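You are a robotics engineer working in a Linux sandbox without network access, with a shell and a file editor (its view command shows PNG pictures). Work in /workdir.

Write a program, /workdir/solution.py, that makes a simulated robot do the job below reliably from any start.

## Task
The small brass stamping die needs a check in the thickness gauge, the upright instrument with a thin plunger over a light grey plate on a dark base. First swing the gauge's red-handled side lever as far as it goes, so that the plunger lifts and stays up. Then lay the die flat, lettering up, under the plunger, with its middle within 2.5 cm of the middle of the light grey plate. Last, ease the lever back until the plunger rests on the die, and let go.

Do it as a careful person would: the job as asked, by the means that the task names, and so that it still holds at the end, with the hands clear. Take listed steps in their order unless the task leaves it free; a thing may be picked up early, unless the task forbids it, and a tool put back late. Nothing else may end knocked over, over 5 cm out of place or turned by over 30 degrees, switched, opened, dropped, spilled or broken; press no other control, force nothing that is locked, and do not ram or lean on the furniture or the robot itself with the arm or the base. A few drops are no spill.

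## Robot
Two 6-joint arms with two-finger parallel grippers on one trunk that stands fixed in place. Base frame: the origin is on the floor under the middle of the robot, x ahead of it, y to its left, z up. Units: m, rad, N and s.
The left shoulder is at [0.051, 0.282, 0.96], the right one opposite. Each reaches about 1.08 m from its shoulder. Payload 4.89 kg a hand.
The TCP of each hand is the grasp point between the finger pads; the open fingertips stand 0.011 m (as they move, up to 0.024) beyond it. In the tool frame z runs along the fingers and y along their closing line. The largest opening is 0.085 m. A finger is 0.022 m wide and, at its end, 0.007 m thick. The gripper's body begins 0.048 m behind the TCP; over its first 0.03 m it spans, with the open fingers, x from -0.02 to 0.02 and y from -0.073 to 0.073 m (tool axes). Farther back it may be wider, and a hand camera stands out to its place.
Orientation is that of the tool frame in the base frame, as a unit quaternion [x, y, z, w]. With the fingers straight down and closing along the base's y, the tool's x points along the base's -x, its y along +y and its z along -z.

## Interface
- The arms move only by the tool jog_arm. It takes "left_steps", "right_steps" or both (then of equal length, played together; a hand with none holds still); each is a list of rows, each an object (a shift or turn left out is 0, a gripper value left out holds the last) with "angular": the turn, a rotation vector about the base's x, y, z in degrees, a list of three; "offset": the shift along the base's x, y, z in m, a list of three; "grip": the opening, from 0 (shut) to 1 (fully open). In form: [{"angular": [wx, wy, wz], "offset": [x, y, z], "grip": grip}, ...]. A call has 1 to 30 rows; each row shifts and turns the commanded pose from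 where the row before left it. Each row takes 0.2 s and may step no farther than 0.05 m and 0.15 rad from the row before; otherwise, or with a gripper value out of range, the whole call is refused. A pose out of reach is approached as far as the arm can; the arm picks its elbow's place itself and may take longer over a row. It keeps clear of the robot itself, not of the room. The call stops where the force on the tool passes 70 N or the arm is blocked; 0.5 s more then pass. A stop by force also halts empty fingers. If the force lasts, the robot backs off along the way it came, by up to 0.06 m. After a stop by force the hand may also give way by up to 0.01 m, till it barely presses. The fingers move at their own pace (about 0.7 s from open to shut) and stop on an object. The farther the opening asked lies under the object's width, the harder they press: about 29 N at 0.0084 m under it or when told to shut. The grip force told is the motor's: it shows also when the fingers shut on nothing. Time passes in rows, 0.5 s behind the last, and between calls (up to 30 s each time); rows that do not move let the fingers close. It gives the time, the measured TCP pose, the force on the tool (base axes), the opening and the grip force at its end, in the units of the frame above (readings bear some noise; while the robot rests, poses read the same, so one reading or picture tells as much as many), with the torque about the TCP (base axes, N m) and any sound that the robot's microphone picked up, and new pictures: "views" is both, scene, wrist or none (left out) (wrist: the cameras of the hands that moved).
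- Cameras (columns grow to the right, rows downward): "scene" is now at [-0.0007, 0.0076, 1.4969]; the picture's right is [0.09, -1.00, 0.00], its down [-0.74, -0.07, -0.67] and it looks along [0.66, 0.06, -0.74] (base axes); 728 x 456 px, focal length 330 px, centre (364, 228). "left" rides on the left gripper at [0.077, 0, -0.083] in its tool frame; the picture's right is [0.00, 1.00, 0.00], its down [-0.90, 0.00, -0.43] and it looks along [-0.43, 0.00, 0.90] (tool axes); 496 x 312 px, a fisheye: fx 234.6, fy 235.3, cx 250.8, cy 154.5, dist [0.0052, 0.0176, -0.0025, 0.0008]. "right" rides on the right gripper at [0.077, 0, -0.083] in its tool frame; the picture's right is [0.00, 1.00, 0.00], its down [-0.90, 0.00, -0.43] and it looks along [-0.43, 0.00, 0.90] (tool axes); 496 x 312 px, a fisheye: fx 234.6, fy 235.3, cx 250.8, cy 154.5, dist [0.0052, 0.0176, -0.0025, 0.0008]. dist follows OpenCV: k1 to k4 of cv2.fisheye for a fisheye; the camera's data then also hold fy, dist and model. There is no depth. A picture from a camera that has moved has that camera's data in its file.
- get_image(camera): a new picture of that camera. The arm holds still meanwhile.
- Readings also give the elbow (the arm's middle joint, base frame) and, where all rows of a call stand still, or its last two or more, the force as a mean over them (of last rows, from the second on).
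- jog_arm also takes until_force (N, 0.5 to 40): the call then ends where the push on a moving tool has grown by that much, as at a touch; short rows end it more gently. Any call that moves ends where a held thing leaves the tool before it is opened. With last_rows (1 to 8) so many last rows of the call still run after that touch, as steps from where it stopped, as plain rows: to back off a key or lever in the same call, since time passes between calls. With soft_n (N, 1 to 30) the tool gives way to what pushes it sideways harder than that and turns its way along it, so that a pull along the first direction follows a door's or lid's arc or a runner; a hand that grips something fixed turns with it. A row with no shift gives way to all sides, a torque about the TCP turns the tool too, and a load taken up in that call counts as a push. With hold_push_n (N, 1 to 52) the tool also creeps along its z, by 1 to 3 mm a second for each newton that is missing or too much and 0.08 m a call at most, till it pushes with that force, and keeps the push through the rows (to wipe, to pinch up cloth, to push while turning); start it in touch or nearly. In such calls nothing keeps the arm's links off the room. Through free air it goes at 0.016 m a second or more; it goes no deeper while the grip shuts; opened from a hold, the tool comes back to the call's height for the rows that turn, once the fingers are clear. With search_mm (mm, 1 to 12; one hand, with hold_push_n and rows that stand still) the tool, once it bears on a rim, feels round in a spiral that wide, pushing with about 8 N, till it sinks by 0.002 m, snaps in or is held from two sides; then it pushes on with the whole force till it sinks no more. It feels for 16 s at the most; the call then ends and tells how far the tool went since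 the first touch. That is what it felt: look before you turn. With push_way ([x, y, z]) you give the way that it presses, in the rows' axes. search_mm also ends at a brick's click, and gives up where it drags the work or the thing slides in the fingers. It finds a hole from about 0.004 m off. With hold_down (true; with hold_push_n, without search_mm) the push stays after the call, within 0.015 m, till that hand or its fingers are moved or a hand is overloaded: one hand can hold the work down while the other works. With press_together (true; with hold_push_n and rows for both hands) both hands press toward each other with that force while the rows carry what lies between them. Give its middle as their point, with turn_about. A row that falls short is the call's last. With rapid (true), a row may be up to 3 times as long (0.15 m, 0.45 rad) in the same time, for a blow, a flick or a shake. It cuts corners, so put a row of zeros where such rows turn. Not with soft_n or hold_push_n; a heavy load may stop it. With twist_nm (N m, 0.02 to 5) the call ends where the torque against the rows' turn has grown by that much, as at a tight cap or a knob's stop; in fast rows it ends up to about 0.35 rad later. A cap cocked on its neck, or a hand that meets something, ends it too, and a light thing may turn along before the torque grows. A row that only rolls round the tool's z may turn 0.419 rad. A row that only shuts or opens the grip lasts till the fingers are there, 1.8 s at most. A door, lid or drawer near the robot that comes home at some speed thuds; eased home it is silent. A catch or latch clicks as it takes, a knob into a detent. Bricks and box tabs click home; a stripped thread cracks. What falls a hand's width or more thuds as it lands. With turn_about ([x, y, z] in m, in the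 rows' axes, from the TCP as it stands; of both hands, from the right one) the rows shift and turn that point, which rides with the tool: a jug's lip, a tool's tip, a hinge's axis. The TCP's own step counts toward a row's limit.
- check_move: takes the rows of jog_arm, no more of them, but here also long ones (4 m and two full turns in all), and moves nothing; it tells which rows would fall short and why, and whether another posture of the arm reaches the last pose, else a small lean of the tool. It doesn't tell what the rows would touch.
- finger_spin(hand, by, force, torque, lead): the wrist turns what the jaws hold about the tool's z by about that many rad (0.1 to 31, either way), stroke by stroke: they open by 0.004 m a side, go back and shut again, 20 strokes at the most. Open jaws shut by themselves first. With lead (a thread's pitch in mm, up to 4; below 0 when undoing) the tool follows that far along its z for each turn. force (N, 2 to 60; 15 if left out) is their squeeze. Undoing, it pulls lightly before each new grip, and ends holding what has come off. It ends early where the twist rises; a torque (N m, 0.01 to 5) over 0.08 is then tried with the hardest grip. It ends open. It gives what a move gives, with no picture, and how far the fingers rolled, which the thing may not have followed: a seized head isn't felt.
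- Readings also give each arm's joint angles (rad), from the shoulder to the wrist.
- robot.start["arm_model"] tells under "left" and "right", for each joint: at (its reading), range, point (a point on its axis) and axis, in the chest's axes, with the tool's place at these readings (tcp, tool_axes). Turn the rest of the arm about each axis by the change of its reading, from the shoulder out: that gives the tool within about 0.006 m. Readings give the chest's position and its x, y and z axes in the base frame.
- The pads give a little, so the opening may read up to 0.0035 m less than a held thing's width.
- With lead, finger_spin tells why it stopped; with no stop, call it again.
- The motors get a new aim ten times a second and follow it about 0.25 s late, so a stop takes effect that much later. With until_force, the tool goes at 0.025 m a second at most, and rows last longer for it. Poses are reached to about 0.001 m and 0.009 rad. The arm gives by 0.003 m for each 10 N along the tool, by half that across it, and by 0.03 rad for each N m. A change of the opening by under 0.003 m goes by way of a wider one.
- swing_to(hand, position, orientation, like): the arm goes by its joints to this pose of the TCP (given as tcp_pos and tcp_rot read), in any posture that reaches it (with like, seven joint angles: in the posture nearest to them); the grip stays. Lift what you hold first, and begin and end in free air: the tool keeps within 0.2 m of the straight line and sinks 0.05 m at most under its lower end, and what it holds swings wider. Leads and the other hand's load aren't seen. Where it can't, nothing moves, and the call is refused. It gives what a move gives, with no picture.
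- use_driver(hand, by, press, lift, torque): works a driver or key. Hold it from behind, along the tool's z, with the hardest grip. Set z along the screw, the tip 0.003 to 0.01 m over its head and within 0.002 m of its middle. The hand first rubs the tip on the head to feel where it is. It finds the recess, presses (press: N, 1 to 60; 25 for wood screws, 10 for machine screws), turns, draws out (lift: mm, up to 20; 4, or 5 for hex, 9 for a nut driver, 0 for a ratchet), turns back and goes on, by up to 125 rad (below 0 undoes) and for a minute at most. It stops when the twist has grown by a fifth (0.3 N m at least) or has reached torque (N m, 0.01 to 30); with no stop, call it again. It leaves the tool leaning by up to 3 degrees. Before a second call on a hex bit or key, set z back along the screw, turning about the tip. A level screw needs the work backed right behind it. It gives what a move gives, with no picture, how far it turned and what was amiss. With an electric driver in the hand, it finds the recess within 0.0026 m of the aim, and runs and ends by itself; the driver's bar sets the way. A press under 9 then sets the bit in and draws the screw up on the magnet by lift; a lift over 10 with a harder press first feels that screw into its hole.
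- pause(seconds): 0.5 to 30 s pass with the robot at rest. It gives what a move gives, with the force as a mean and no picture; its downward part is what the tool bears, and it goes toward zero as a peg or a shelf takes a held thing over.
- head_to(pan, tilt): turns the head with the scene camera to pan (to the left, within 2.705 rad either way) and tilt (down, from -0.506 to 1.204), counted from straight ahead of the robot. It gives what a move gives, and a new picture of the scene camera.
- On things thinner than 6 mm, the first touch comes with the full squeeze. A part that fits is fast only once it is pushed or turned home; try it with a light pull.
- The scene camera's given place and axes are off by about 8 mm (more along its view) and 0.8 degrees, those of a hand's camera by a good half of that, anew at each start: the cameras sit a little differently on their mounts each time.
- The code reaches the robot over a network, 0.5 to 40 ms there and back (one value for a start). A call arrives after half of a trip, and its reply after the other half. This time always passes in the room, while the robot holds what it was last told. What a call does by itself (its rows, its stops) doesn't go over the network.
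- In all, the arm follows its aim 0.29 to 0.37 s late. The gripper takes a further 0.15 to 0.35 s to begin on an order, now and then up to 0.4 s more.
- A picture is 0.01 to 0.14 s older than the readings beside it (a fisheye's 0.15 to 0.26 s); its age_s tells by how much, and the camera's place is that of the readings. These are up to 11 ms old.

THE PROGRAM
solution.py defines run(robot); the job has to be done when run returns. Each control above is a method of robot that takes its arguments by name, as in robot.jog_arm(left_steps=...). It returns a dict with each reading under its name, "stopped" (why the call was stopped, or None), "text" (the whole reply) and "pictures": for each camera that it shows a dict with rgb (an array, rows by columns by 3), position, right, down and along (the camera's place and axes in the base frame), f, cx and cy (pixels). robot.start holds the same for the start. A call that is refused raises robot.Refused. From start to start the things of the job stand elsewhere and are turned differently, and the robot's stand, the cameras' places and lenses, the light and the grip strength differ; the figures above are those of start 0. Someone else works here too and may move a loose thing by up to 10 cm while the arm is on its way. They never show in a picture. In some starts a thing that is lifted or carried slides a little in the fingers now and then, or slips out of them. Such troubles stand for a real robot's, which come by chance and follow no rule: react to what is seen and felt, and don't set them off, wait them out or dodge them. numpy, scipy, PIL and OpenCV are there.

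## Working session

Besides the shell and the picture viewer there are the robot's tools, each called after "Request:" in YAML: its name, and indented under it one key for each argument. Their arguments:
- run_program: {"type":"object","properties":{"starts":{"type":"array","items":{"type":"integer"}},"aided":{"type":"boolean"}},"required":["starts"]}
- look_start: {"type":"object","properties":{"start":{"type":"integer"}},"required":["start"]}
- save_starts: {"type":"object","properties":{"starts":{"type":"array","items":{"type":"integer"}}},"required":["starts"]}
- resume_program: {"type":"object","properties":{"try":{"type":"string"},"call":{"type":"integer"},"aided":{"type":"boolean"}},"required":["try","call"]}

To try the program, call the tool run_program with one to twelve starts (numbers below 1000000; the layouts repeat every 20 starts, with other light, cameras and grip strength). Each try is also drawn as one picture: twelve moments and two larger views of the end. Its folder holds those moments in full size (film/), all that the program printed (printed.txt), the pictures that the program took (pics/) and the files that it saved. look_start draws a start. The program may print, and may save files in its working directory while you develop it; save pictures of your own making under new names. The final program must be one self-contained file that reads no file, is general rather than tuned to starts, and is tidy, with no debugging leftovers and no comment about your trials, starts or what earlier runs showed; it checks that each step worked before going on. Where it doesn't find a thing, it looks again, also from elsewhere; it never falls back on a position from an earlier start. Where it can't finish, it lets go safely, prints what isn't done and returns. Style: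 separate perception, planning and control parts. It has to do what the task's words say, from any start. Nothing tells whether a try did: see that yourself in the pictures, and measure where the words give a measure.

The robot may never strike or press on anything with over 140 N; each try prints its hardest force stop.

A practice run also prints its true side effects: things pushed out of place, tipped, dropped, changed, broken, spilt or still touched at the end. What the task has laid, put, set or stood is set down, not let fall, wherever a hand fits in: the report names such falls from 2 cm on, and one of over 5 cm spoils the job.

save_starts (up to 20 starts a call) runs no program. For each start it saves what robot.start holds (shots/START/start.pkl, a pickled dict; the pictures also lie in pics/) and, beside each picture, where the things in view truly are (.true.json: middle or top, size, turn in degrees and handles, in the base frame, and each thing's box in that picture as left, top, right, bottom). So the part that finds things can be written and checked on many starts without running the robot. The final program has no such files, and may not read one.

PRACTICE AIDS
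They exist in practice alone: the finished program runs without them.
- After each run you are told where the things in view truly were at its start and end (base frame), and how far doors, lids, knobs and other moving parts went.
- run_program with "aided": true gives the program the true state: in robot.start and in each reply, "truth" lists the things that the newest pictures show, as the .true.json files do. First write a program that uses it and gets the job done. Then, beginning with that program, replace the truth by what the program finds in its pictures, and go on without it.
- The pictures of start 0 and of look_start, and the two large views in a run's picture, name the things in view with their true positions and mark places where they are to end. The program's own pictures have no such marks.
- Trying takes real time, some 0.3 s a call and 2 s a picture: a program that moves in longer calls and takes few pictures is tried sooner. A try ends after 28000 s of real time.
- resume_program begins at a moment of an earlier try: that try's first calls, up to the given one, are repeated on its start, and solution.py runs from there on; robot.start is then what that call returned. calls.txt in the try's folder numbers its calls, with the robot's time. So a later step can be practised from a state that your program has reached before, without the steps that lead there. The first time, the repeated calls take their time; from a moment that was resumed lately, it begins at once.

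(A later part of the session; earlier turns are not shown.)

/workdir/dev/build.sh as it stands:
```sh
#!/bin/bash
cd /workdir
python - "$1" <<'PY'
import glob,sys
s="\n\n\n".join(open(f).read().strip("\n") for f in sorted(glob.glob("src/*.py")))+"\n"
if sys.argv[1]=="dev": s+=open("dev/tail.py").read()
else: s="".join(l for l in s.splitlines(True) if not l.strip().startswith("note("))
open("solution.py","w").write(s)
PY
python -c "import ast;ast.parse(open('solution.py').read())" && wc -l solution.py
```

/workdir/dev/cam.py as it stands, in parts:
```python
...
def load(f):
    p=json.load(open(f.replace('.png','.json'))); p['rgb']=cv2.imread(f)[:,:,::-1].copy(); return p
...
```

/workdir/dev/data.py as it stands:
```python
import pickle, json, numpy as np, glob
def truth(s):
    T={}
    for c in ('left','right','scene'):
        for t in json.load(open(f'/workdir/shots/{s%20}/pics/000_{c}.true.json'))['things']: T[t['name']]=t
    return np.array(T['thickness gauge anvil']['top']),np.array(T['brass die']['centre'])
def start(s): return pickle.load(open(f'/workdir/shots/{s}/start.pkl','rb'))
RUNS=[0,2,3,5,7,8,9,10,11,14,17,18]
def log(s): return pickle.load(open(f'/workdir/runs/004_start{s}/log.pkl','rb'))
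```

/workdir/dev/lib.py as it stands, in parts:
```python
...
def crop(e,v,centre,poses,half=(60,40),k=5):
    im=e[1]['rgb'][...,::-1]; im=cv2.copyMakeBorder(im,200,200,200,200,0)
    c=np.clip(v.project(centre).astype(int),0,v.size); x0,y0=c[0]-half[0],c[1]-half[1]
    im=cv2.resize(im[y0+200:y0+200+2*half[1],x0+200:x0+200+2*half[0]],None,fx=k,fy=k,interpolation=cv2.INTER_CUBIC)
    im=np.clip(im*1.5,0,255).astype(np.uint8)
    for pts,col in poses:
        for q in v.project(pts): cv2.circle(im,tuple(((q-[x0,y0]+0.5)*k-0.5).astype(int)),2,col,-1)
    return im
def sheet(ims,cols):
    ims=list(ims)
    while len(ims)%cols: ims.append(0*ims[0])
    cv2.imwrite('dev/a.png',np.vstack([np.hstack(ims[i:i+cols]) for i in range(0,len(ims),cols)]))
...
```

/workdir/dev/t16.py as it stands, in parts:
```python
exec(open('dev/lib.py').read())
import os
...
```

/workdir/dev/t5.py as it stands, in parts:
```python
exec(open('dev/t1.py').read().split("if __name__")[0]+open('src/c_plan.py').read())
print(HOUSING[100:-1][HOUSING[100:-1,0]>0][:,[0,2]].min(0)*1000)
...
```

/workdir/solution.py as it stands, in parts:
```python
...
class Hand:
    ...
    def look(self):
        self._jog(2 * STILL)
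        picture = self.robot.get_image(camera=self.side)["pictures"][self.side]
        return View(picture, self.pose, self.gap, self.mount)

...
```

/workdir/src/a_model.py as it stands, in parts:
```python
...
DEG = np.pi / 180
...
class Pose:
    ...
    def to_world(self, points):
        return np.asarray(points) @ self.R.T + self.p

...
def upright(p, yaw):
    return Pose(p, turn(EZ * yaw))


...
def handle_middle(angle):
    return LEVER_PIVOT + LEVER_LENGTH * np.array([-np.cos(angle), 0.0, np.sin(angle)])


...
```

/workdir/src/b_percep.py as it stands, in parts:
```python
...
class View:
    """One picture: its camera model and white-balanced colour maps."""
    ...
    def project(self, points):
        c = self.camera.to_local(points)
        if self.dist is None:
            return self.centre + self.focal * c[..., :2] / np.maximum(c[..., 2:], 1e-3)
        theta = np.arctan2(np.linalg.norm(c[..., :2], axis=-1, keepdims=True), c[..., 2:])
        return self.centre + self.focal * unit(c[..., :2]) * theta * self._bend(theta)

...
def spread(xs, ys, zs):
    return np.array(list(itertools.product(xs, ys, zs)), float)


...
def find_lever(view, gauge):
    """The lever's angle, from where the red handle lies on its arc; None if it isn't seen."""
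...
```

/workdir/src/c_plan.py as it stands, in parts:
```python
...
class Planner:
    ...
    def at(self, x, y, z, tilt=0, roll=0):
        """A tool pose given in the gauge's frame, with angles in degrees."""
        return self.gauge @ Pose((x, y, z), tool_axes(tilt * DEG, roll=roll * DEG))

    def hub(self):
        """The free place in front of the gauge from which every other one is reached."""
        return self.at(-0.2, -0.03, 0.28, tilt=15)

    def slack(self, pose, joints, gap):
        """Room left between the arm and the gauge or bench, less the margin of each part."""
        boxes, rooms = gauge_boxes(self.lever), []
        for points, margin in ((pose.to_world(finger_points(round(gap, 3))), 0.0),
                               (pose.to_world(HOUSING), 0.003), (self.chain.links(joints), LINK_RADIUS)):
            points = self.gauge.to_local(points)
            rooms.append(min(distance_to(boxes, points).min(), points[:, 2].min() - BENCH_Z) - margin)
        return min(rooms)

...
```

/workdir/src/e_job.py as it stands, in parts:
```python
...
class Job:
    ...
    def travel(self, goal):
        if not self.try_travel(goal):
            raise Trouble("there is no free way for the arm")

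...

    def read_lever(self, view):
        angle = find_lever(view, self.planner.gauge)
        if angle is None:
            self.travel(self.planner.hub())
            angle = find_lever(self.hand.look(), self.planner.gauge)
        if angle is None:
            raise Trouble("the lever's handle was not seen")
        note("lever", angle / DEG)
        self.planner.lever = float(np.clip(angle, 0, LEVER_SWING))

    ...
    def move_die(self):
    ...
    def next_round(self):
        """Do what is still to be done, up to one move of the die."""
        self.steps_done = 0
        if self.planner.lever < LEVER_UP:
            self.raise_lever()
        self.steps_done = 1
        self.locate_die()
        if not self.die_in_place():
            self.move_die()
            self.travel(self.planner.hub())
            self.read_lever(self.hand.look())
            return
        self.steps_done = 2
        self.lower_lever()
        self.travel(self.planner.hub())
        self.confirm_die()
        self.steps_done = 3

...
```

Request:
run_program:
  starts: [110,111,112,113,114,115,116,117,118,119]

```text
start 110: the program ran to its end; ended at 434 s after 277 calls; force stops 0; side effects: none; picture: runs/017_start110/film.png
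truly, at the start (base frame, m): thickness gauge lifting lever middle [0.65, 0.149, 1.0], turned to -0.0 degrees (shut 0.0, open 60.0); brass die middle [0.52, 0.2, 0.808], turned -90.0 degrees; thickness gauge anvil top [0.655, 0.23, 0.838], turned -90.0 degrees; thickness gauge power switch middle [0.627, 0.23, 0.99], turned to 0.0 degrees (shut 0.0, open 90.0); board coupon middle [0.445, 0.0, 0.801], turned -93.0 degrees; thickness gauge foot middle [0.675, 0.23, 0.893], slid to -0.0 (shut 0.0, open 0.04); board coupon middle [0.545, 0.0, 0.801], turned -92.0 degrees; star bow middle [0.37, -0.242, 0.813], turned -20.0 degrees; star bow middle [0.44, -0.242, 0.813], turned -95.0 degrees
truly, at the end (base frame, m): thickness gauge lifting lever middle [0.657, 0.149, 1.03], turned to 23.7 degrees (shut 0.0, open 60.0); brass die middle [0.661, 0.23, 0.846], turned -90.0 degrees; thickness gauge anvil top [0.655, 0.23, 0.838], turned -90.0 degrees; thickness gauge power switch middle [0.627, 0.23, 0.99], turned to 0.0 degrees (shut 0.0, open 90.0); thickness gauge foot middle [0.675, 0.23, 0.909], slid to 0.0158 (shut 0.0, open 0.04); board coupon middle [0.445, 0.0, 0.801], turned -93.0 degrees; board coupon middle [0.545, 0.0, 0.801], turned -92.0 degrees; board coupon middle [0.645, 0.0, 0.801], turned -90.0 degrees; star bow middle [0.37, -0.458, 0.813], turned -14.0 degrees; star bow middle [0.37, -0.386, 0.813], turned -123.0 degrees; star bow middle [0.44, -0.458, 0.813], turned -161.0 degrees
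truly, parts that move: thickness gauge lifting lever turns from 0 (shut) to 60 (open) degrees: -0 at the start, -0 to 60 on the way, 23.7 at the end; thickness gauge power switch turns from 0 (shut) to 90 (open) degrees: 0 at the start, 0 to 0 on the way, 0 at the end; thickness gauge foot slides from 0 (shut) to 40 (open) mm: -0 at the start, -0 to 40 on the way, 15.8 at the end; counting scale power switch turns from 0 (shut) to 90 (open) degrees: 0 at the start, 0 to 0 on the way, 0 at the end
Trying again: stopped in row 14 (left hand): the held thing left the tool.
Trying again: stopped in row 8 (left hand): the held thing left the tool.
Trying again: stopped in row 27 (left hand): the held thing left the tool.
Done: the plunger rests on the die.

start 111: the program ran to its end; ended at 175 s after 105 calls; force stops 0; side effects: none; picture: runs/017_start111/film.png
truly, at the start (base frame, m): thickness gauge lifting lever middle [0.7, 0.299, 1.0], turned to -0.0 degrees (shut 0.0, open 60.0); brass die middle [0.347, 0.264, 0.808], turned -90.0 degrees; thickness gauge anvil top [0.705, 0.38, 0.838], turned -90.0 degrees; thickness gauge power switch middle [0.677, 0.38, 0.99], turned to 0.0 degrees (shut 0.0, open 90.0)
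truly, at the end (base frame, m): thickness gauge lifting lever middle [0.707, 0.299, 1.03], turned to 23.7 degrees (shut 0.0, open 60.0); brass die middle [0.705, 0.381, 0.846], turned -180.0 degrees; thickness gauge anvil top [0.705, 0.38, 0.838], turned -90.0 degrees; thickness gauge power switch middle [0.677, 0.38, 0.99], turned to 0.0 degrees (shut 0.0, open 90.0); thickness gauge foot middle [0.725, 0.38, 0.909], slid to 0.0158 (shut 0.0, open 0.04); board coupon middle [0.505, 0.037, 0.801], turned -92.0 degrees
truly, parts that move: thickness gauge lifting lever turns from 0 (shut) to 60 (open) degrees: -0 at the start, -0 to 60 on the way, 23.7 at the end; thickness gauge power switch turns from 0 (shut) to 90 (open) degrees: 0 at the start, 0 to 0 on the way, 0 at the end; thickness gauge foot slides from 0 (shut) to 40 (open) mm: -0 at the start, -0 to 40 on the way, 15.8 at the end; counting scale power switch turns from 0 (shut) to 90 (open) degrees: 0 at the start, 0 to 0 on the way, 0 at the end
Trying again: stopped in row 2 (left hand): the force on the tool changed by as much as was asked.
Done: the plunger rests on the die.

start 112: the program ran to its end; ended at 223 s after 137 calls; force stops 0; side effects: none; picture: runs/017_start112/film.png
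truly, at the start (base frame, m): thickness gauge lifting lever middle [0.8, 0.149, 1.0], turned to -0.0 degrees (shut 0.0, open 60.0); brass die middle [0.46, 0.216, 0.808], turned -90.0 degrees; thickness gauge anvil top [0.805, 0.23, 0.838], turned -90.0 degrees; thickness gauge power switch middle [0.777, 0.23, 0.99], turned to 0.0 degrees (shut 0.0, open 90.0)
truly, at the end (base frame, m): thickness gauge lifting lever middle [0.807, 0.149, 1.03], turned to 23.7 degrees (shut 0.0, open 60.0); brass die middle [0.811, 0.23, 0.846], turned -90.0 degrees; thickness gauge anvil top [0.805, 0.23, 0.838], turned -90.0 degrees; thickness gauge power switch middle [0.777, 0.23, 0.99], turned to 0.0 degrees (shut 0.0, open 90.0); thickness gauge foot middle [0.825, 0.23, 0.909], slid to 0.0158 (shut 0.0, open 0.04); board coupon middle [0.605, -0.048, 0.801], turned -92.0 degrees; board coupon middle [0.705, -0.048, 0.801], turned -90.0 degrees; board coupon middle [0.505, -0.048, 0.801], turned -93.0 degrees
truly, parts that move: thickness gauge lifting lever turns from 0 (shut) to 60 (open) degrees: -0 at the start, -0 to 60 on the way, 23.7 at the end; thickness gauge power switch turns from 0 (shut) to 90 (open) degrees: 0 at the start, 0 to 0 on the way, 0 at the end; thickness gauge foot slides from 0 (shut) to 40 (open) mm: -0 at the start, -0 to 40 on the way, 15.8 at the end; counting scale power switch turns from 0 (shut) to 90 (open) degrees: 0 at the start, 0 to 0 on the way, 0 at the end
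Trying again: stopped in row 17 (left hand): the held thing left the tool.
Trying again: the die is not between the fingers.
Done: the plunger rests on the die.

start 113: the program ran to its end; ended at 134 s after 72 calls; force stops 0; side effects: none; picture: runs/017_start113/film.png
truly, at the start (base frame, m): thickness gauge lifting lever middle [0.75, 0.099, 1.0], turned to -0.0 degrees (shut 0.0, open 60.0); brass die middle [0.53, 0.284, 0.808], turned -90.0 degrees; thickness gauge anvil top [0.755, 0.18, 0.838], turned -90.0 degrees; thickness gauge power switch middle [0.727, 0.18, 0.99], turned to 0.0 degrees (shut 0.0, open 90.0)
truly, at the end (base frame, m): thickness gauge lifting lever middle [0.757, 0.099, 1.03], turned to 23.7 degrees (shut 0.0, open 60.0); brass die middle [0.756, 0.179, 0.846], turned 180.0 degrees; thickness gauge anvil top [0.755, 0.18, 0.838], turned -90.0 degrees; thickness gauge power switch middle [0.727, 0.18, 0.99], turned to 0.0 degrees (shut 0.0, open 90.0); thickness gauge foot middle [0.775, 0.18, 0.909], slid to 0.0158 (shut 0.0, open 0.04); board coupon middle [0.555, -0.012, 0.801], turned -92.0 degrees; board coupon middle [0.655, -0.012, 0.801], turned -90.0 degrees; board coupon middle [0.455, -0.012, 0.801], turned -93.0 degrees
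truly, parts that move: thickness gauge lifting lever turns from 0 (shut) to 60 (open) degrees: -0 at the start, -0 to 60 on the way, 23.7 at the end; thickness gauge power switch turns from 0 (shut) to 90 (open) degrees: 0 at the start, 0 to 0 on the way, 0 at the end; thickness gauge foot slides from 0 (shut) to 40 (open) mm: -0 at the start, -0 to 40 on the way, 15.8 at the end; counting scale power switch turns from 0 (shut) to 90 (open) degrees: 0 at the start, 0 to 0 on the way, 0 at the end
Done: the plunger rests on the die.

start 114: the program ran to its end; ended at 135 s after 74 calls; force stops 0; side effects: none; picture: runs/017_start114/film.png
truly, at the start (base frame, m): thickness gauge lifting lever middle [0.8, 0.099, 1.0], turned to -0.0 degrees (shut 0.0, open 60.0); brass die middle [0.656, 0.054, 0.808], turned -90.0 degrees; thickness gauge anvil top [0.805, 0.18, 0.838], turned -90.0 degrees; thickness gauge power switch middle [0.777, 0.18, 0.99], turned to 0.0 degrees (shut 0.0, open 90.0); board coupon middle [0.505, -0.098, 0.801], turned -93.0 degrees
truly, at the end (base frame, m): thickness gauge lifting lever middle [0.807, 0.099, 1.03], turned to 23.7 degrees (shut 0.0, open 60.0); brass die middle [0.812, 0.18, 0.846], turned -89.0 degrees; thickness gauge anvil top [0.805, 0.18, 0.838], turned -90.0 degrees; thickness gauge power switch middle [0.777, 0.18, 0.99], turned to 0.0 degrees (shut 0.0, open 90.0); thickness gauge foot middle [0.825, 0.18, 0.909], slid to 0.0158 (shut 0.0, open 0.04); board coupon middle [0.605, -0.098, 0.801], turned -92.0 degrees; board coupon middle [0.705, -0.098, 0.801], turned -90.0 degrees; board coupon middle [0.505, -0.098, 0.801], turned -93.0 degrees
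truly, parts that move: thickness gauge lifting lever turns from 0 (shut) to 60 (open) degrees: -0 at the start, -0 to 60 on the way, 23.7 at the end; thickness gauge power switch turns from 0 (shut) to 90 (open) degrees: 0 at the start, 0 to 0 on the way, 0 at the end; thickness gauge foot slides from 0 (shut) to 40 (open) mm: -0 at the start, -0 to 40 on the way, 15.8 at the end; counting scale power switch turns from 0 (shut) to 90 (open) degrees: 0 at the start, 0 to 0 on the way, 0 at the end
Done: the plunger rests on the die.

start 115: the program ran to its end; ended at 136 s after 76 calls; force stops 0; side effects: none; picture: runs/017_start115/film.png
truly, at the start (base frame, m): thickness gauge lifting lever middle [0.75, 0.099, 1.0], turned to -0.0 degrees (shut 0.0, open 60.0); brass die middle [0.546, 0.231, 0.808], turned -90.0 degrees; thickness gauge anvil top [0.755, 0.18, 0.838], turned -90.0 degrees; thickness gauge power switch middle [0.727, 0.18, 0.99], turned to 0.0 degrees (shut 0.0, open 90.0); thickness gauge foot middle [0.775, 0.18, 0.893], slid to -0.0 (shut 0.0, open 0.04)
truly, at the end (base frame, m): thickness gauge lifting lever middle [0.757, 0.099, 1.03], turned to 23.7 degrees (shut 0.0, open 60.0); brass die middle [0.762, 0.18, 0.846], turned -90.0 degrees; thickness gauge anvil top [0.755, 0.18, 0.838], turned -90.0 degrees; thickness gauge power switch middle [0.727, 0.18, 0.99], turned to 0.0 degrees (shut 0.0, open 90.0); thickness gauge foot middle [0.775, 0.18, 0.909], slid to 0.0158 (shut 0.0, open 0.04); board coupon middle [0.553, -0.05, 0.801], turned -93.0 degrees; board coupon middle [0.653, -0.05, 0.801], turned -92.0 degrees; board coupon middle [0.753, -0.05, 0.801], turned -90.0 degrees
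truly, parts that move: thickness gauge lifting lever turns from 0 (shut) to 60 (open) degrees: -0 at the start, -0 to 60 on the way, 23.7 at the end; thickness gauge power switch turns from 0 (shut) to 90 (open) degrees: 0 at the start, 0 to 0 on the way, 0 at the end; thickness gauge foot slides from 0 (shut) to 40 (open) mm: -0 at the start, -0 to 40 on the way, 15.8 at the end; counting scale power switch turns from 0 (shut) to 90 (open) degrees: 0 at the start, 0 to 0 on the way, 0 at the end
Done: the plunger rests on the die.

start 116: the program ran to its end; ended at 139 s after 75 calls; force stops 0; side effects: none; picture: runs/017_start116/film.png
truly, at the start (base frame, m): thickness gauge lifting lever middle [0.9, 0.098, 1.0], turned to -0.0 degrees (shut 0.0, open 60.0); brass die middle [0.664, 0.097, 0.808], turned -90.0 degrees; thickness gauge anvil top [0.905, 0.18, 0.838], turned -90.0 degrees
truly, at the end (base frame, m): thickness gauge lifting lever middle [0.907, 0.098, 1.03], turned to 23.7 degrees (shut 0.0, open 60.0); brass die middle [0.903, 0.18, 0.846], turned 0.0 degrees; thickness gauge anvil top [0.905, 0.18, 0.838], turned -90.0 degrees; thickness gauge power switch middle [0.877, 0.18, 0.99], turned to 0.0 degrees (shut 0.0, open 90.0); thickness gauge foot middle [0.925, 0.18, 0.909], slid to 0.0158 (shut 0.0, open 0.04); board coupon middle [0.705, -0.154, 0.801], turned -92.0 degrees
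truly, parts that move: thickness gauge lifting lever turns from 0 (shut) to 60 (open) degrees: -0 at the start, -0 to 60 on the way, 23.7 at the end; thickness gauge power switch turns from 0 (shut) to 90 (open) degrees: 0 at the start, 0 to 0 on the way, 0 at the end; thickness gauge foot slides from 0 (shut) to 40 (open) mm: -0 at the start, -0 to 40 on the way, 15.8 at the end; counting scale power switch turns from 0 (shut) to 90 (open) degrees: 0 at the start, 0 to 0 on the way, 0 at the end
Done: the plunger rests on the die.

start 117: the program ran to its end; ended at 215 s after 126 calls; force stops 0; side effects: none; picture: runs/017_start117/film.png
truly, at the start (base frame, m): thickness gauge lifting lever middle [0.7, 0.099, 1.0], turned to -0.0 degrees (shut 0.0, open 60.0); brass die middle [0.494, -0.035, 0.808], turned -90.0 degrees; thickness gauge anvil top [0.705, 0.18, 0.838], turned -90.0 degrees; thickness gauge power switch middle [0.677, 0.18, 0.99], turned to 0.0 degrees (shut 0.0, open 90.0)
truly, at the end (base frame, m): thickness gauge lifting lever middle [0.707, 0.099, 1.03], turned to 23.7 degrees (shut 0.0, open 60.0); brass die middle [0.705, 0.18, 0.846], turned 0.0 degrees; thickness gauge anvil top [0.705, 0.18, 0.838], turned -90.0 degrees; thickness gauge power switch middle [0.677, 0.18, 0.99], turned to 0.0 degrees (shut 0.0, open 90.0); thickness gauge foot middle [0.725, 0.18, 0.909], slid to 0.0158 (shut 0.0, open 0.04); star bow middle [0.42, -0.436, 0.813], turned -123.0 degrees; board coupon middle [0.505, -0.165, 0.801], turned -92.0 degrees; star bow middle [0.42, -0.508, 0.813], turned -14.0 degrees
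truly, parts that move: thickness gauge lifting lever turns from 0 (shut) to 60 (open) degrees: -0 at the start, -0 to 60 on the way, 23.7 at the end; thickness gauge power switch turns from 0 (shut) to 90 (open) degrees: 0 at the start, 0 to 0 on the way, 0 at the end; thickness gauge foot slides from 0 (shut) to 40 (open) mm: -0 at the start, -0 to 40 on the way, 15.8 at the end; counting scale power switch turns from 0 (shut) to 90 (open) degrees: 0 at the start, 0 to 0 on the way, 0 at the end; counting scale tare button slides from 0 (shut) to 5 (open) mm: -0 at the start, -0 to -0 on the way, -0 at the end
Trying again: the die does not show where it was found.
Trying again: stopped in row 10 (left hand): the held thing left the tool.
Done: the plunger rests on the die.

start 118: the program ran to its end; ended at 138 s after 74 calls; force stops 0; side effects: none; picture: runs/017_start118/film.png
truly, at the start (base frame, m): thickness gauge lifting lever middle [0.7, 0.199, 1.0], turned to -0.0 degrees (shut 0.0, open 60.0); brass die middle [0.511, 0.086, 0.808], turned -90.0 degrees; thickness gauge anvil top [0.705, 0.28, 0.838], turned -90.0 degrees; board coupon middle [0.405, -0.051, 0.801], turned -93.0 degrees; thickness gauge power switch middle [0.677, 0.28, 0.99], turned to 0.0 degrees (shut 0.0, open 90.0); board coupon middle [0.505, -0.051, 0.801], turned -92.0 degrees; star bow middle [0.42, -0.192, 0.813], turned -20.0 degrees; star bow middle [0.49, -0.192, 0.813], turned -95.0 degrees
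truly, at the end (base frame, m): thickness gauge lifting lever middle [0.707, 0.199, 1.03], turned to 23.7 degrees (shut 0.0, open 60.0); brass die middle [0.706, 0.281, 0.846], turned 0.0 degrees; thickness gauge anvil top [0.705, 0.28, 0.838], turned -90.0 degrees; thickness gauge power switch middle [0.677, 0.28, 0.99], turned to 0.0 degrees (shut 0.0, open 90.0); thickness gauge foot middle [0.725, 0.28, 0.909], slid to 0.0158 (shut 0.0, open 0.04); board coupon middle [0.505, -0.051, 0.801], turned -92.0 degrees; star bow middle [0.42, -0.408, 0.813], turned -14.0 degrees; board coupon middle [0.405, -0.051, 0.801], turned -93.0 degrees; board coupon middle [0.605, -0.051, 0.801], turned -90.0 degrees
truly, parts that move: thickness gauge lifting lever turns from 0 (shut) to 60 (open) degrees: -0 at the start, -0 to 60 on the way, 23.7 at the end; thickness gauge power switch turns from 0 (shut) to 90 (open) degrees: 0 at the start, 0 to 0 on the way, 0 at the end; thickness gauge foot slides from 0 (shut) to 40 (open) mm: -0 at the start, -0 to 40 on the way, 15.8 at the end; counting scale power switch turns from 0 (shut) to 90 (open) degrees: 0 at the start, 0 to 0 on the way, 0 at the end; counting scale tare button slides from 0 (shut) to 5 (open) mm: -0 at the start, -0 to -0 on the way, -0 at the end
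Done: the plunger rests on the die.

start 119: the program ran to its end; ended at 165 s after 96 calls; force stops 0; side effects: none; picture: runs/017_start119/film.png
truly, at the start (base frame, m): thickness gauge lifting lever middle [0.8, 0.099, 1.0], turned to -0.0 degrees (shut 0.0, open 60.0); brass die middle [0.521, 0.141, 0.808], turned -90.0 degrees; thickness gauge anvil top [0.805, 0.18, 0.838], turned -90.0 degrees; thickness gauge power switch middle [0.777, 0.18, 0.99], turned to 0.0 degrees (shut 0.0, open 90.0)
truly, at the end (base frame, m): thickness gauge lifting lever middle [0.807, 0.099, 1.03], turned to 23.7 degrees (shut 0.0, open 60.0); brass die middle [0.813, 0.178, 0.846], turned -90.0 degrees; thickness gauge anvil top [0.805, 0.18, 0.838], turned -90.0 degrees; thickness gauge power switch middle [0.777, 0.18, 0.99], turned to 0.0 degrees (shut 0.0, open 90.0); thickness gauge foot middle [0.825, 0.18, 0.909], slid to 0.0158 (shut 0.0, open 0.04); board coupon middle [0.589, -0.05, 0.801], turned -93.0 degrees; board coupon middle [0.689, -0.05, 0.801], turned -92.0 degrees; board coupon middle [0.789, -0.05, 0.801], turned -90.0 degrees
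truly, parts that move: thickness gauge lifting lever turns from 0 (shut) to 60 (open) degrees: -0 at the start, -0 to 60 on the way, 23.7 at the end; thickness gauge power switch turns from 0 (shut) to 90 (open) degrees: 0 at the start, 0 to 0 on the way, 0 at the end; thickness gauge foot slides from 0 (shut) to 40 (open) mm: -0 at the start, -0 to 40 on the way, 15.8 at the end; counting scale power switch turns from 0 (shut) to 90 (open) degrees: 0 at the start, 0 to 0 on the way, 0 at the end
Trying again: the lever no longer stands as it did.
Done: the plunger rests on the die.
```

```bash
cd /workdir && cat > dev/ends.py <<'E'
exec(open('dev/lib.py').read())
ims=[]
for r in sys.argv[1:]:
    s=int(r.split('start')[1]); A,_=truth(s)
    f=sorted(glob.glob(f'runs/{r}/pics/*_left.png'))[-1]; p=json.load(open(f[:-4]+'.json')); p['rgb']=cv2.imread(f)[...,::-1].copy()
    v=View(p); im=crop((None,p),v,A+[0,0,0.02],[],half=(40,32),k=4); cv2.putText(im,str(s),(5,20),0,0.7,(0,0,255),2); ims.append(im)
sheet(ims,5)
E
cat $(ls runs/017_start119/pics/*_left.json | tail -1) | head -c 700; echo; python dev/ends.py $(cd runs; ls -d 017_*); ls runs/017_start119/pics | grep png | tr '\n' ' '
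```

```text
{"position": [0.508, 0.1498, 1.1787], "right": [0.0011, 1.0, -0.0008], "down": [0.7616, -0.0004, 0.6481], "along": [0.6481, -0.0014, -0.7616], "f": 234.6, "cx": 250.8, "cy": 154.5, "fy": 235.3, "dist": [0.0052, 0.0176, -0.0025, 0.0008], "model": "fisheye", "age_s": 0.238}
000_left.png 000_right.png 000_scene.png 006_left.png 011_left.png 016_left.png 022_left.png 035_left.png 042_left.png 049_left.png 064_left.png 070_left.png 076_left.png 082_left.png 086_left.png 091_left.png 095_left.png 101_left.png 113_left.png 118_left.png 
```

View /workdir/dev/a.png

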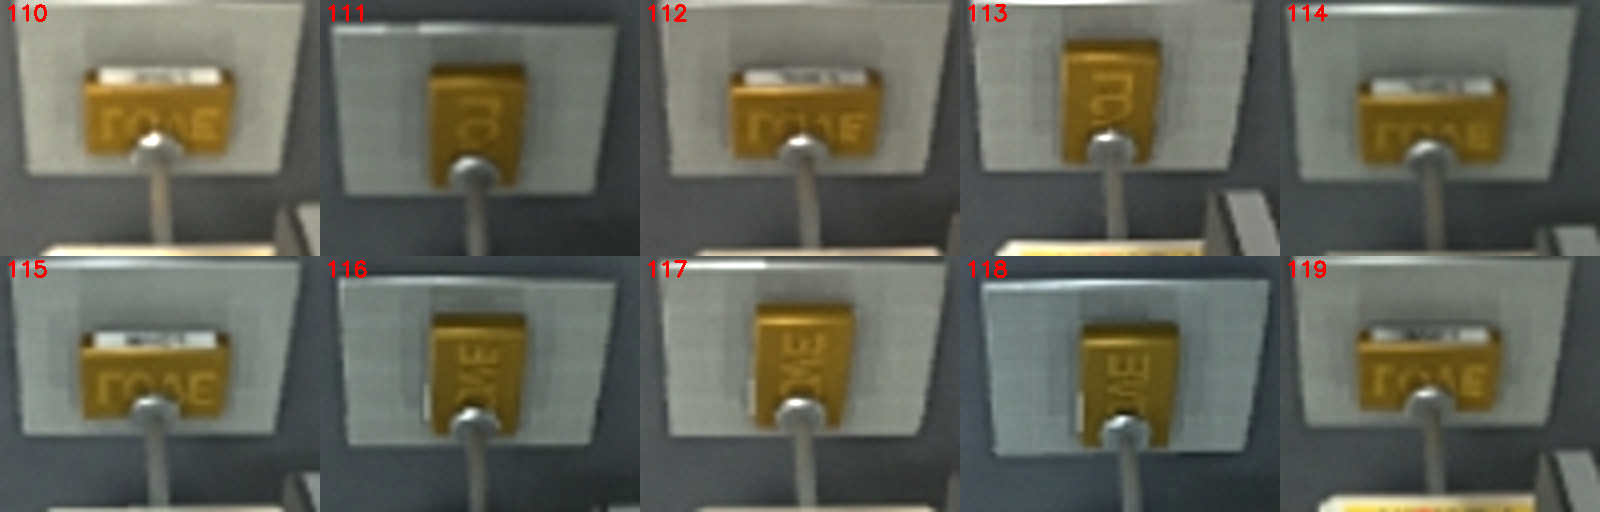

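```bash
cd /workdir && cat > dev/t18.py <<'E'
exec(open('dev/lib.py').read())
A,_=truth(119); g=upright(A,0); ims=[]
for n in ('016','022','035','064','070','076','101','113'):
    f=f'runs/017_start119/pics/{n}_left.png'; p=json.load(open(f[:-4]+'.json')); p['rgb']=cv2.imread(f)[...,::-1].copy()
    v=View(p); a=find_lever(v,g); print(n,a and a/DEG)
    if n in('035','064','076'):
        im=p['rgb'][...,::-1].copy()
        for ang in np.arange(0,71,10):
            for q in v.project(g.to_world(handle_middle(ang*DEG)+spread([0],[-0.022,0.022],[0]))): cv2.circle(im,tuple(q.astype(int)),1,(0,255,0),-1)
        ims.append(im)
sheet(ims,3)
# lever readings in the dev logs, against the settled angles
import os,re,collections
c=collections.Counter()
for r in sorted(os.listdir('runs')):
    if r>='009' and os.path.exists(f'runs/{r}/jog.txt'):
        for l in open(f'runs/{r}/jog.txt'):
            if l.startswith('# lever'): c[round(float(l.split()[2]))]+=1
print(sorted(c.items()))
E
python dev/t18.py
```

```text
016 -0.875
022 1.375
035 61.375
064 51.0
070 None
076 61.25000000000001
101 61.125
113 25.0
[(0, 46), (24, 21), (58, 3), (59, 1), (60, 53), (61, 19)]
```

View /workdir/dev/a.png

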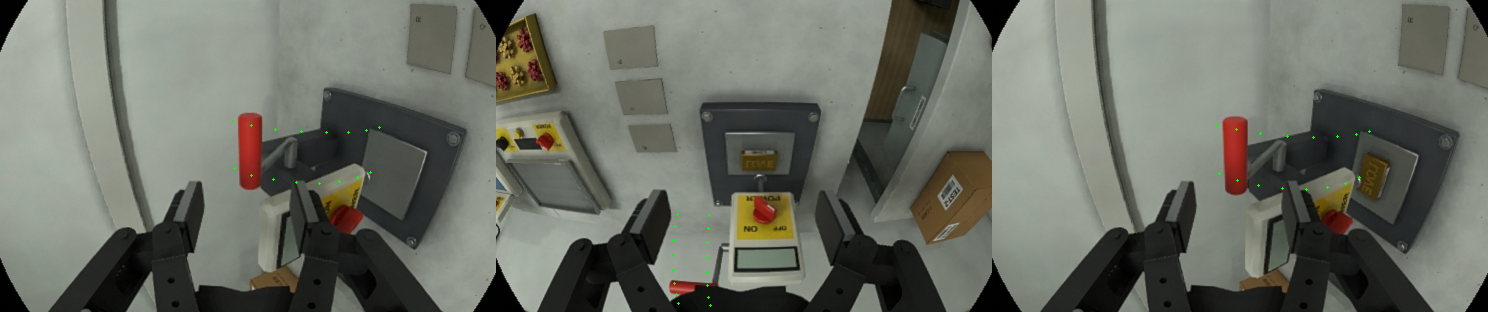

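```bash
cd /workdir && python - <<'E'
p='src/c_plan.py'; s=open(p).read()
s=s.replace('''    def slack(self''','''    def lever_lookout(self):
        """The place from which the hand's camera sees the whole of the lever's arc."""
        return self.at(-0.18, -0.08, 0.28, tilt=33)

    def slack(self''',1)
open(p,'w').write(s)
p='src/e_job.py'; s=open(p).read()
s=s.replace('''    def read_lever(self, view):
        angle = find_lever(view, self.planner.gauge)
        if angle is None:
            self.travel(self.planner.hub())
''','''    def read_lever(self, view=None):
        """Take the lever's angle from this view, or else from a new one made for it."""
        angle = find_lever(view, self.planner.gauge) if view else None
        if angle is None:
            self.travel(self.planner.lever_lookout())
''')
s=s.replace('''            self.move_die()
            self.travel(self.planner.hub())
            self.read_lever(self.hand.look())
''','''            self.move_die()
            self.read_lever()
''')
open(p,'w').write(s)
E
dev/build.sh final && md5sum solution.py && sed -n '/def next_round/,$p' solution.py
```

```text
1231 solution.py
01cc4b5d145fdd917d7b751bb6cbaad2  solution.py
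    def next_round(self):
        """Do what is still to be done, up to one move of the die."""
        self.steps_done = 0
        if self.planner.lever < LEVER_UP:
            self.raise_lever()
        self.steps_done = 1
        self.locate_die()
        if not self.die_in_place():
            self.move_die()
            self.read_lever()
            return
        self.steps_done = 2
        self.lower_lever()
        self.travel(self.planner.hub())
        self.confirm_die()
        self.steps_done = 3

    def do(self):
        self.measure_gauge()
        for _ in range(MOST_ROUNDS):
            try:
                self.next_round()
                self.troubled = False
            except Trouble as trouble:
                print(f"Trying again: {trouble}.")
                self.troubled = True
            if self.steps_done == len(STEPS):
                return
        raise Stuck("it did not work out in many attempts")

    def withdraw(self):
        """Take the empty hand clear of the bench."""
        if self.planner is not None:
            with suppress(Trouble, self.robot.Refused):
                self.try_travel(self.planner.hub())


def run(robot):
    job = Job(robot)
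    try:
        job.do()
        print("Done: the plunger rests on the die.")
    except (Stuck, Trouble, robot.Refused) as reason:
        job.withdraw()
        print(f"Not done: {'; '.join(STEPS[job.steps_done:])}. Reason: {reason}.")
```

Request:
run_program:
  starts: [203,208,205,211,219,200]

```text
start 203: the program ran to its end; ended at 126 s after 75 calls; force stops 0; side effects: none; picture: runs/018_start203/film.png
truly, at the start (base frame, m): thickness gauge lifting lever middle [0.6, 0.099, 1.0], turned to -0.0 degrees (shut 0.0, open 60.0); brass die middle [0.421, 0.191, 0.808], turned -90.0 degrees; thickness gauge anvil top [0.605, 0.18, 0.838], turned -90.0 degrees; thickness gauge power switch middle [0.577, 0.18, 0.99], turned to 0.0 degrees (shut 0.0, open 90.0)
truly, at the end (base frame, m): thickness gauge lifting lever middle [0.607, 0.099, 1.03], turned to 23.7 degrees (shut 0.0, open 60.0); brass die middle [0.614, 0.181, 0.846], turned -90.0 degrees; thickness gauge anvil top [0.605, 0.18, 0.838], turned -90.0 degrees; thickness gauge power switch middle [0.577, 0.18, 0.99], turned to 0.0 degrees (shut 0.0, open 90.0); thickness gauge foot middle [0.625, 0.18, 0.909], slid to 0.0158 (shut 0.0, open 0.04); counting scale tare button middle [0.517, -0.4, 0.86], slid to -0.0 (shut 0.0, open 0.005); star bow middle [0.32, -0.436, 0.813], turned -123.0 degrees; star bow middle [0.32, -0.508, 0.813], turned -14.0 degrees; star bow middle [0.39, -0.436, 0.813], turned -161.0 degrees; counting scale mode switch middle [0.54, -0.5, 0.863], turned to 0.0 degrees (shut 0.0, open 90.0); star bow middle [0.39, -0.508, 0.813], turned -161.0 degrees; star bow middle [0.32, -0.364, 0.813], turned -40.0 degrees; parts tray middle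 [0.355, -0.4, 0.815], turned -90.0 degrees; star bow middle [0.39, -0.364, 0.813], turned -55.0 degrees; board coupon middle [0.405, -0.166, 0.801], turned -92.0 degrees
truly, parts that move: thickness gauge lifting lever turns from 0 (shut) to 60 (open) degrees: -0 at the start, -0 to 60 on the way, 23.7 at the end; thickness gauge power switch turns from 0 (shut) to 90 (open) degrees: 0 at the start, 0 to 0 on the way, 0 at the end; counting scale tare button slides from 0 (shut) to 5 (open) mm: -0 at the start, -0 to -0 on the way, -0 at the end; counting scale mode switch turns from 0 (shut) to 90 (open) degrees: 0 at the start, 0 to 0 on the way, 0 at the end; thickness gauge foot slides from 0 (shut) to 40 (open) mm: -0 at the start, -0 to 40 on the way, 15.8 at the end; counting scale power switch turns from 0 (shut) to 90 (open) degrees: 0 at the start, 0 to 0 on the way, 0 at the end
Done: the plunger rests on the die.

start 208: the program ran to its end; ended at 176 s after 104 calls; force stops 0; side effects: none; picture: runs/018_start208/film.png
truly, at the start (base frame, m): thickness gauge lifting lever middle [0.6, 0.099, 1.0], turned to -0.0 degrees (shut 0.0, open 60.0); brass die middle [0.296, 0.256, 0.808], turned -90.0 degrees; thickness gauge anvil top [0.605, 0.18, 0.838], turned -90.0 degrees; thickness gauge power switch middle [0.577, 0.18, 0.99], turned to 0.0 degrees (shut 0.0, open 90.0); thickness gauge foot middle [0.625, 0.18, 0.893], slid to -0.0 (shut 0.0, open 0.04); board coupon middle [0.405, -0.101, 0.801], turned -92.0 degrees; board coupon middle [0.305, -0.101, 0.801], turned -93.0 degrees
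truly, at the end (base frame, m): thickness gauge lifting lever middle [0.607, 0.099, 1.03], turned to 23.7 degrees (shut 0.0, open 60.0); brass die middle [0.605, 0.179, 0.846], turned 180.0 degrees; thickness gauge anvil top [0.605, 0.18, 0.838], turned -90.0 degrees; thickness gauge power switch middle [0.577, 0.18, 0.99], turned to 0.0 degrees (shut 0.0, open 90.0); thickness gauge foot middle [0.625, 0.18, 0.909], slid to 0.0158 (shut 0.0, open 0.04); board coupon middle [0.405, -0.101, 0.801], turned -92.0 degrees; board coupon middle [0.505, -0.101, 0.801], turned -90.0 degrees; board coupon middle [0.305, -0.101, 0.801], turned -93.0 degrees; counting scale tare button middle [0.517, -0.4, 0.86], slid to -0.0 (shut 0.0, open 0.005); star bow middle [0.32, -0.436, 0.813], turned -123.0 degrees; star bow middle [0.39, -0.436, 0.813], turned -161.0 degrees; star bow middle [0.32, -0.508, 0.813], turned -14.0 degrees; counting scale mode switch middle [0.54, -0.5, 0.863], turned to 0.0 degrees (shut 0.0, open 90.0); star bow middle [0.39, -0.508, 0.813], turned -161.0 degrees; star bow middle [0.32, -0.364, 0.813], turned -40.0 degrees; parts tray middle [0.355, -0.4, 0.815], turned -90.0 degrees
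truly, parts that move: thickness gauge lifting lever turns from 0 (shut) to 60 (open) degrees: -0 at the start, -0 to 60 on the way, 23.7 at the end; thickness gauge power switch turns from 0 (shut) to 90 (open) degrees: 0 at the start, 0 to 0 on the way, 0 at the end; thickness gauge foot slides from 0 (shut) to 40 (open) mm: -0 at the start, -0 to 40 on the way, 15.8 at the end; counting scale tare button slides from 0 (shut) to 5 (open) mm: -0 at the start, -0 to -0 on the way, -0 at the end; counting scale mode switch turns from 0 (shut) to 90 (open) degrees: 0 at the start, 0 to 0 on the way, 0 at the end; counting scale power switch turns from 0 (shut) to 90 (open) degrees: 0 at the start, 0 to 0 on the way, 0 at the end
Trying again: stopped in row 14 (left hand): the held thing left the tool.
Done: the plunger rests on the die.

start 205: the program ran to its end; ended at 130 s after 75 calls; force stops 0; side effects: none; picture: runs/018_start205/film.png
truly, at the start (base frame, m): thickness gauge lifting lever middle [1.0, 0.098, 1.0], turned to -0.0 degrees (shut 0.0, open 60.0); brass die middle [0.685, 0.049, 0.808], turned -90.0 degrees; thickness gauge anvil top [1.005, 0.18, 0.838], turned -90.0 degrees
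truly, at the end (base frame, m): thickness gauge lifting lever middle [1.007, 0.098, 1.03], turned to 23.7 degrees (shut 0.0, open 60.0); brass die middle [1.006, 0.18, 0.846], turned 0.0 degrees; thickness gauge anvil top [1.005, 0.18, 0.838], turned -90.0 degrees; thickness gauge power switch middle [0.977, 0.18, 0.99], turned to 0.0 degrees (shut 0.0, open 90.0); thickness gauge foot middle [1.025, 0.18, 0.909], slid to 0.0158 (shut 0.0, open 0.04); board coupon middle [0.774, -0.05, 0.801], turned -93.0 degrees; board coupon middle [0.874, -0.05, 0.801], turned -92.0 degrees; board coupon middle [0.974, -0.05, 0.801], turned -90.0 degrees
truly, parts that move: thickness gauge lifting lever turns from 0 (shut) to 60 (open) degrees: -0 at the start, -0 to 60 on the way, 23.7 at the end; thickness gauge power switch turns from 0 (shut) to 90 (open) degrees: 0 at the start, 0 to 0 on the way, 0 at the end; thickness gauge foot slides from 0 (shut) to 40 (open) mm: -0 at the start, -0 to 40 on the way, 15.8 at the end; counting scale power switch turns from 0 (shut) to 90 (open) degrees: 0 at the start, 0 to 0 on the way, 0 at the end
Done: the plunger rests on the die.

start 211: the program ran to its end; ended at 133 s after 76 calls; force stops 0; side effects: none; picture: runs/018_start211/film.png
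truly, at the start (base frame, m): thickness gauge lifting lever middle [0.7, 0.299, 1.0], turned to -0.0 degrees (shut 0.0, open 60.0); brass die middle [0.347, 0.264, 0.808], turned -90.0 degrees; thickness gauge anvil top [0.705, 0.38, 0.838], turned -90.0 degrees; thickness gauge power switch middle [0.677, 0.38, 0.99], turned to 0.0 degrees (shut 0.0, open 90.0); board coupon middle [0.405, 0.037, 0.801], turned -93.0 degrees; star bow middle [0.42, -0.092, 0.813], turned -20.0 degrees; board coupon middle [0.505, 0.037, 0.801], turned -92.0 degrees; star bow middle [0.49, -0.092, 0.813], turned -95.0 degrees; thickness gauge foot middle [0.725, 0.38, 0.893], slid to -0.0 (shut 0.0, open 0.04); star bow middle [0.42, -0.164, 0.813], turned -40.0 degrees; counting scale power switch middle [0.64, -0.1, 0.863], turned to 0.0 degrees (shut 0.0, open 90.0); star bow middle [0.49, -0.164, 0.813], turned -55.0 degrees
truly, at the end (base frame, m): thickness gauge lifting lever middle [0.707, 0.299, 1.03], turned to 23.7 degrees (shut 0.0, open 60.0); brass die middle [0.705, 0.38, 0.846], turned 180.0 degrees; thickness gauge anvil top [0.705, 0.38, 0.838], turned -90.0 degrees; thickness gauge power switch middle [0.677, 0.38, 0.99], turned to 0.0 degrees (shut 0.0, open 90.0); thickness gauge foot middle [0.725, 0.38, 0.909], slid to 0.0158 (shut 0.0, open 0.04); board coupon middle [0.505, 0.037, 0.801], turned -92.0 degrees
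truly, parts that move: thickness gauge lifting lever turns from 0 (shut) to 60 (open) degrees: -0 at the start, -0 to 60 on the way, 23.7 at the end; thickness gauge power switch turns from 0 (shut) to 90 (open) degrees: 0 at the start, 0 to 0 on the way, 0 at the end; thickness gauge foot slides from 0 (shut) to 40 (open) mm: -0 at the start, -0 to 40 on the way, 15.8 at the end; counting scale power switch turns from 0 (shut) to 90 (open) degrees: 0 at the start, 0 to 0 on the way, 0 at the end
Done: the plunger rests on the die.

start 219: the program ran to its end; ended at 133 s after 76 calls; force stops 0; side effects: none; picture: runs/018_start219/film.png
truly, at the start (base frame, m): thickness gauge lifting lever middle [0.8, 0.099, 1.0], turned to -0.0 degrees (shut 0.0, open 60.0); brass die middle [0.521, 0.141, 0.808], turned -90.0 degrees; thickness gauge anvil top [0.805, 0.18, 0.838], turned -90.0 degrees
truly, at the end (base frame, m): thickness gauge lifting lever middle [0.807, 0.099, 1.03], turned to 23.7 degrees (shut 0.0, open 60.0); brass die middle [0.812, 0.179, 0.846], turned -90.0 degrees; thickness gauge anvil top [0.805, 0.18, 0.838], turned -90.0 degrees; thickness gauge power switch middle [0.777, 0.18, 0.99], turned to 0.0 degrees (shut 0.0, open 90.0); thickness gauge foot middle [0.825, 0.18, 0.909], slid to 0.0158 (shut 0.0, open 0.04); board coupon middle [0.589, -0.05, 0.801], turned -93.0 degrees; board coupon middle [0.689, -0.05, 0.801], turned -92.0 degrees; board coupon middle [0.789, -0.05, 0.801], turned -90.0 degrees
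truly, parts that move: thickness gauge lifting lever turns from 0 (shut) to 60 (open) degrees: -0 at the start, -0 to 60 on the way, 23.7 at the end; thickness gauge power switch turns from 0 (shut) to 90 (open) degrees: 0 at the start, 0 to 0 on the way, 0 at the end; thickness gauge foot slides from 0 (shut) to 40 (open) mm: -0 at the start, -0 to 40 on the way, 15.8 at the end; counting scale power switch turns from 0 (shut) to 90 (open) degrees: 0 at the start, 0 to 0 on the way, 0 at the end
Done: the plunger rests on the die.

start 200: the program ran to its end; ended at 141 s after 76 calls; force stops 0; side effects: none; picture: runs/018_start200/film.png
truly, at the start (base frame, m): thickness gauge lifting lever middle [0.8, 0.099, 1.0], turned to -0.0 degrees (shut 0.0, open 60.0); brass die middle [0.468, 0.313, 0.808], turned -90.0 degrees; thickness gauge anvil top [0.805, 0.18, 0.838], turned -90.0 degrees; board coupon middle [0.505, -0.104, 0.801], turned -93.0 degrees; star bow middle [0.52, -0.292, 0.813], turned -20.0 degrees
truly, at the end (base frame, m): thickness gauge lifting lever middle [0.807, 0.099, 1.03], turned to 23.7 degrees (shut 0.0, open 60.0); brass die middle [0.807, 0.178, 0.846], turned 180.0 degrees; thickness gauge anvil top [0.805, 0.18, 0.838], turned -90.0 degrees; thickness gauge power switch middle [0.777, 0.18, 0.99], turned to 0.0 degrees (shut 0.0, open 90.0); thickness gauge foot middle [0.825, 0.18, 0.909], slid to 0.0158 (shut 0.0, open 0.04); board coupon middle [0.605, -0.104, 0.801], turned -92.0 degrees; board coupon middle [0.705, -0.104, 0.801], turned -90.0 degrees; board coupon middle [0.505, -0.104, 0.801], turned -93.0 degrees
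truly, parts that move: thickness gauge lifting lever turns from 0 (shut) to 60 (open) degrees: -0 at the start, -0 to 60 on the way, 23.7 at the end; thickness gauge power switch turns from 0 (shut) to 90 (open) degrees: 0 at the start, 0 to 0 on the way, 0 at the end; thickness gauge foot slides from 0 (shut) to 40 (open) mm: -0 at the start, -0 to 40 on the way, 15.8 at the end; counting scale power switch turns from 0 (shut) to 90 (open) degrees: 0 at the start, 0 to 0 on the way, 0 at the end; moisture meter power switch turns from 0 (shut) to 90 (open) degrees: 0 at the start, 0 to 0 on the way, 0 at the end
Done: the plunger rests on the die.
```

```bash
cd /workdir && md5sum solution.py && wc -l solution.py && ls runs | tail -20
```

```text
01cc4b5d145fdd917d7b751bb6cbaad2  solution.py
1231 solution.py
015_start23
015_start28
015_start35
016_start0
017_start110
017_start111
017_start112
017_start113
017_start114
017_start115
017_start116
017_start117
017_start118
017_start119
018_start200
018_start203
018_start205
018_start208
018_start211
018_start219
```

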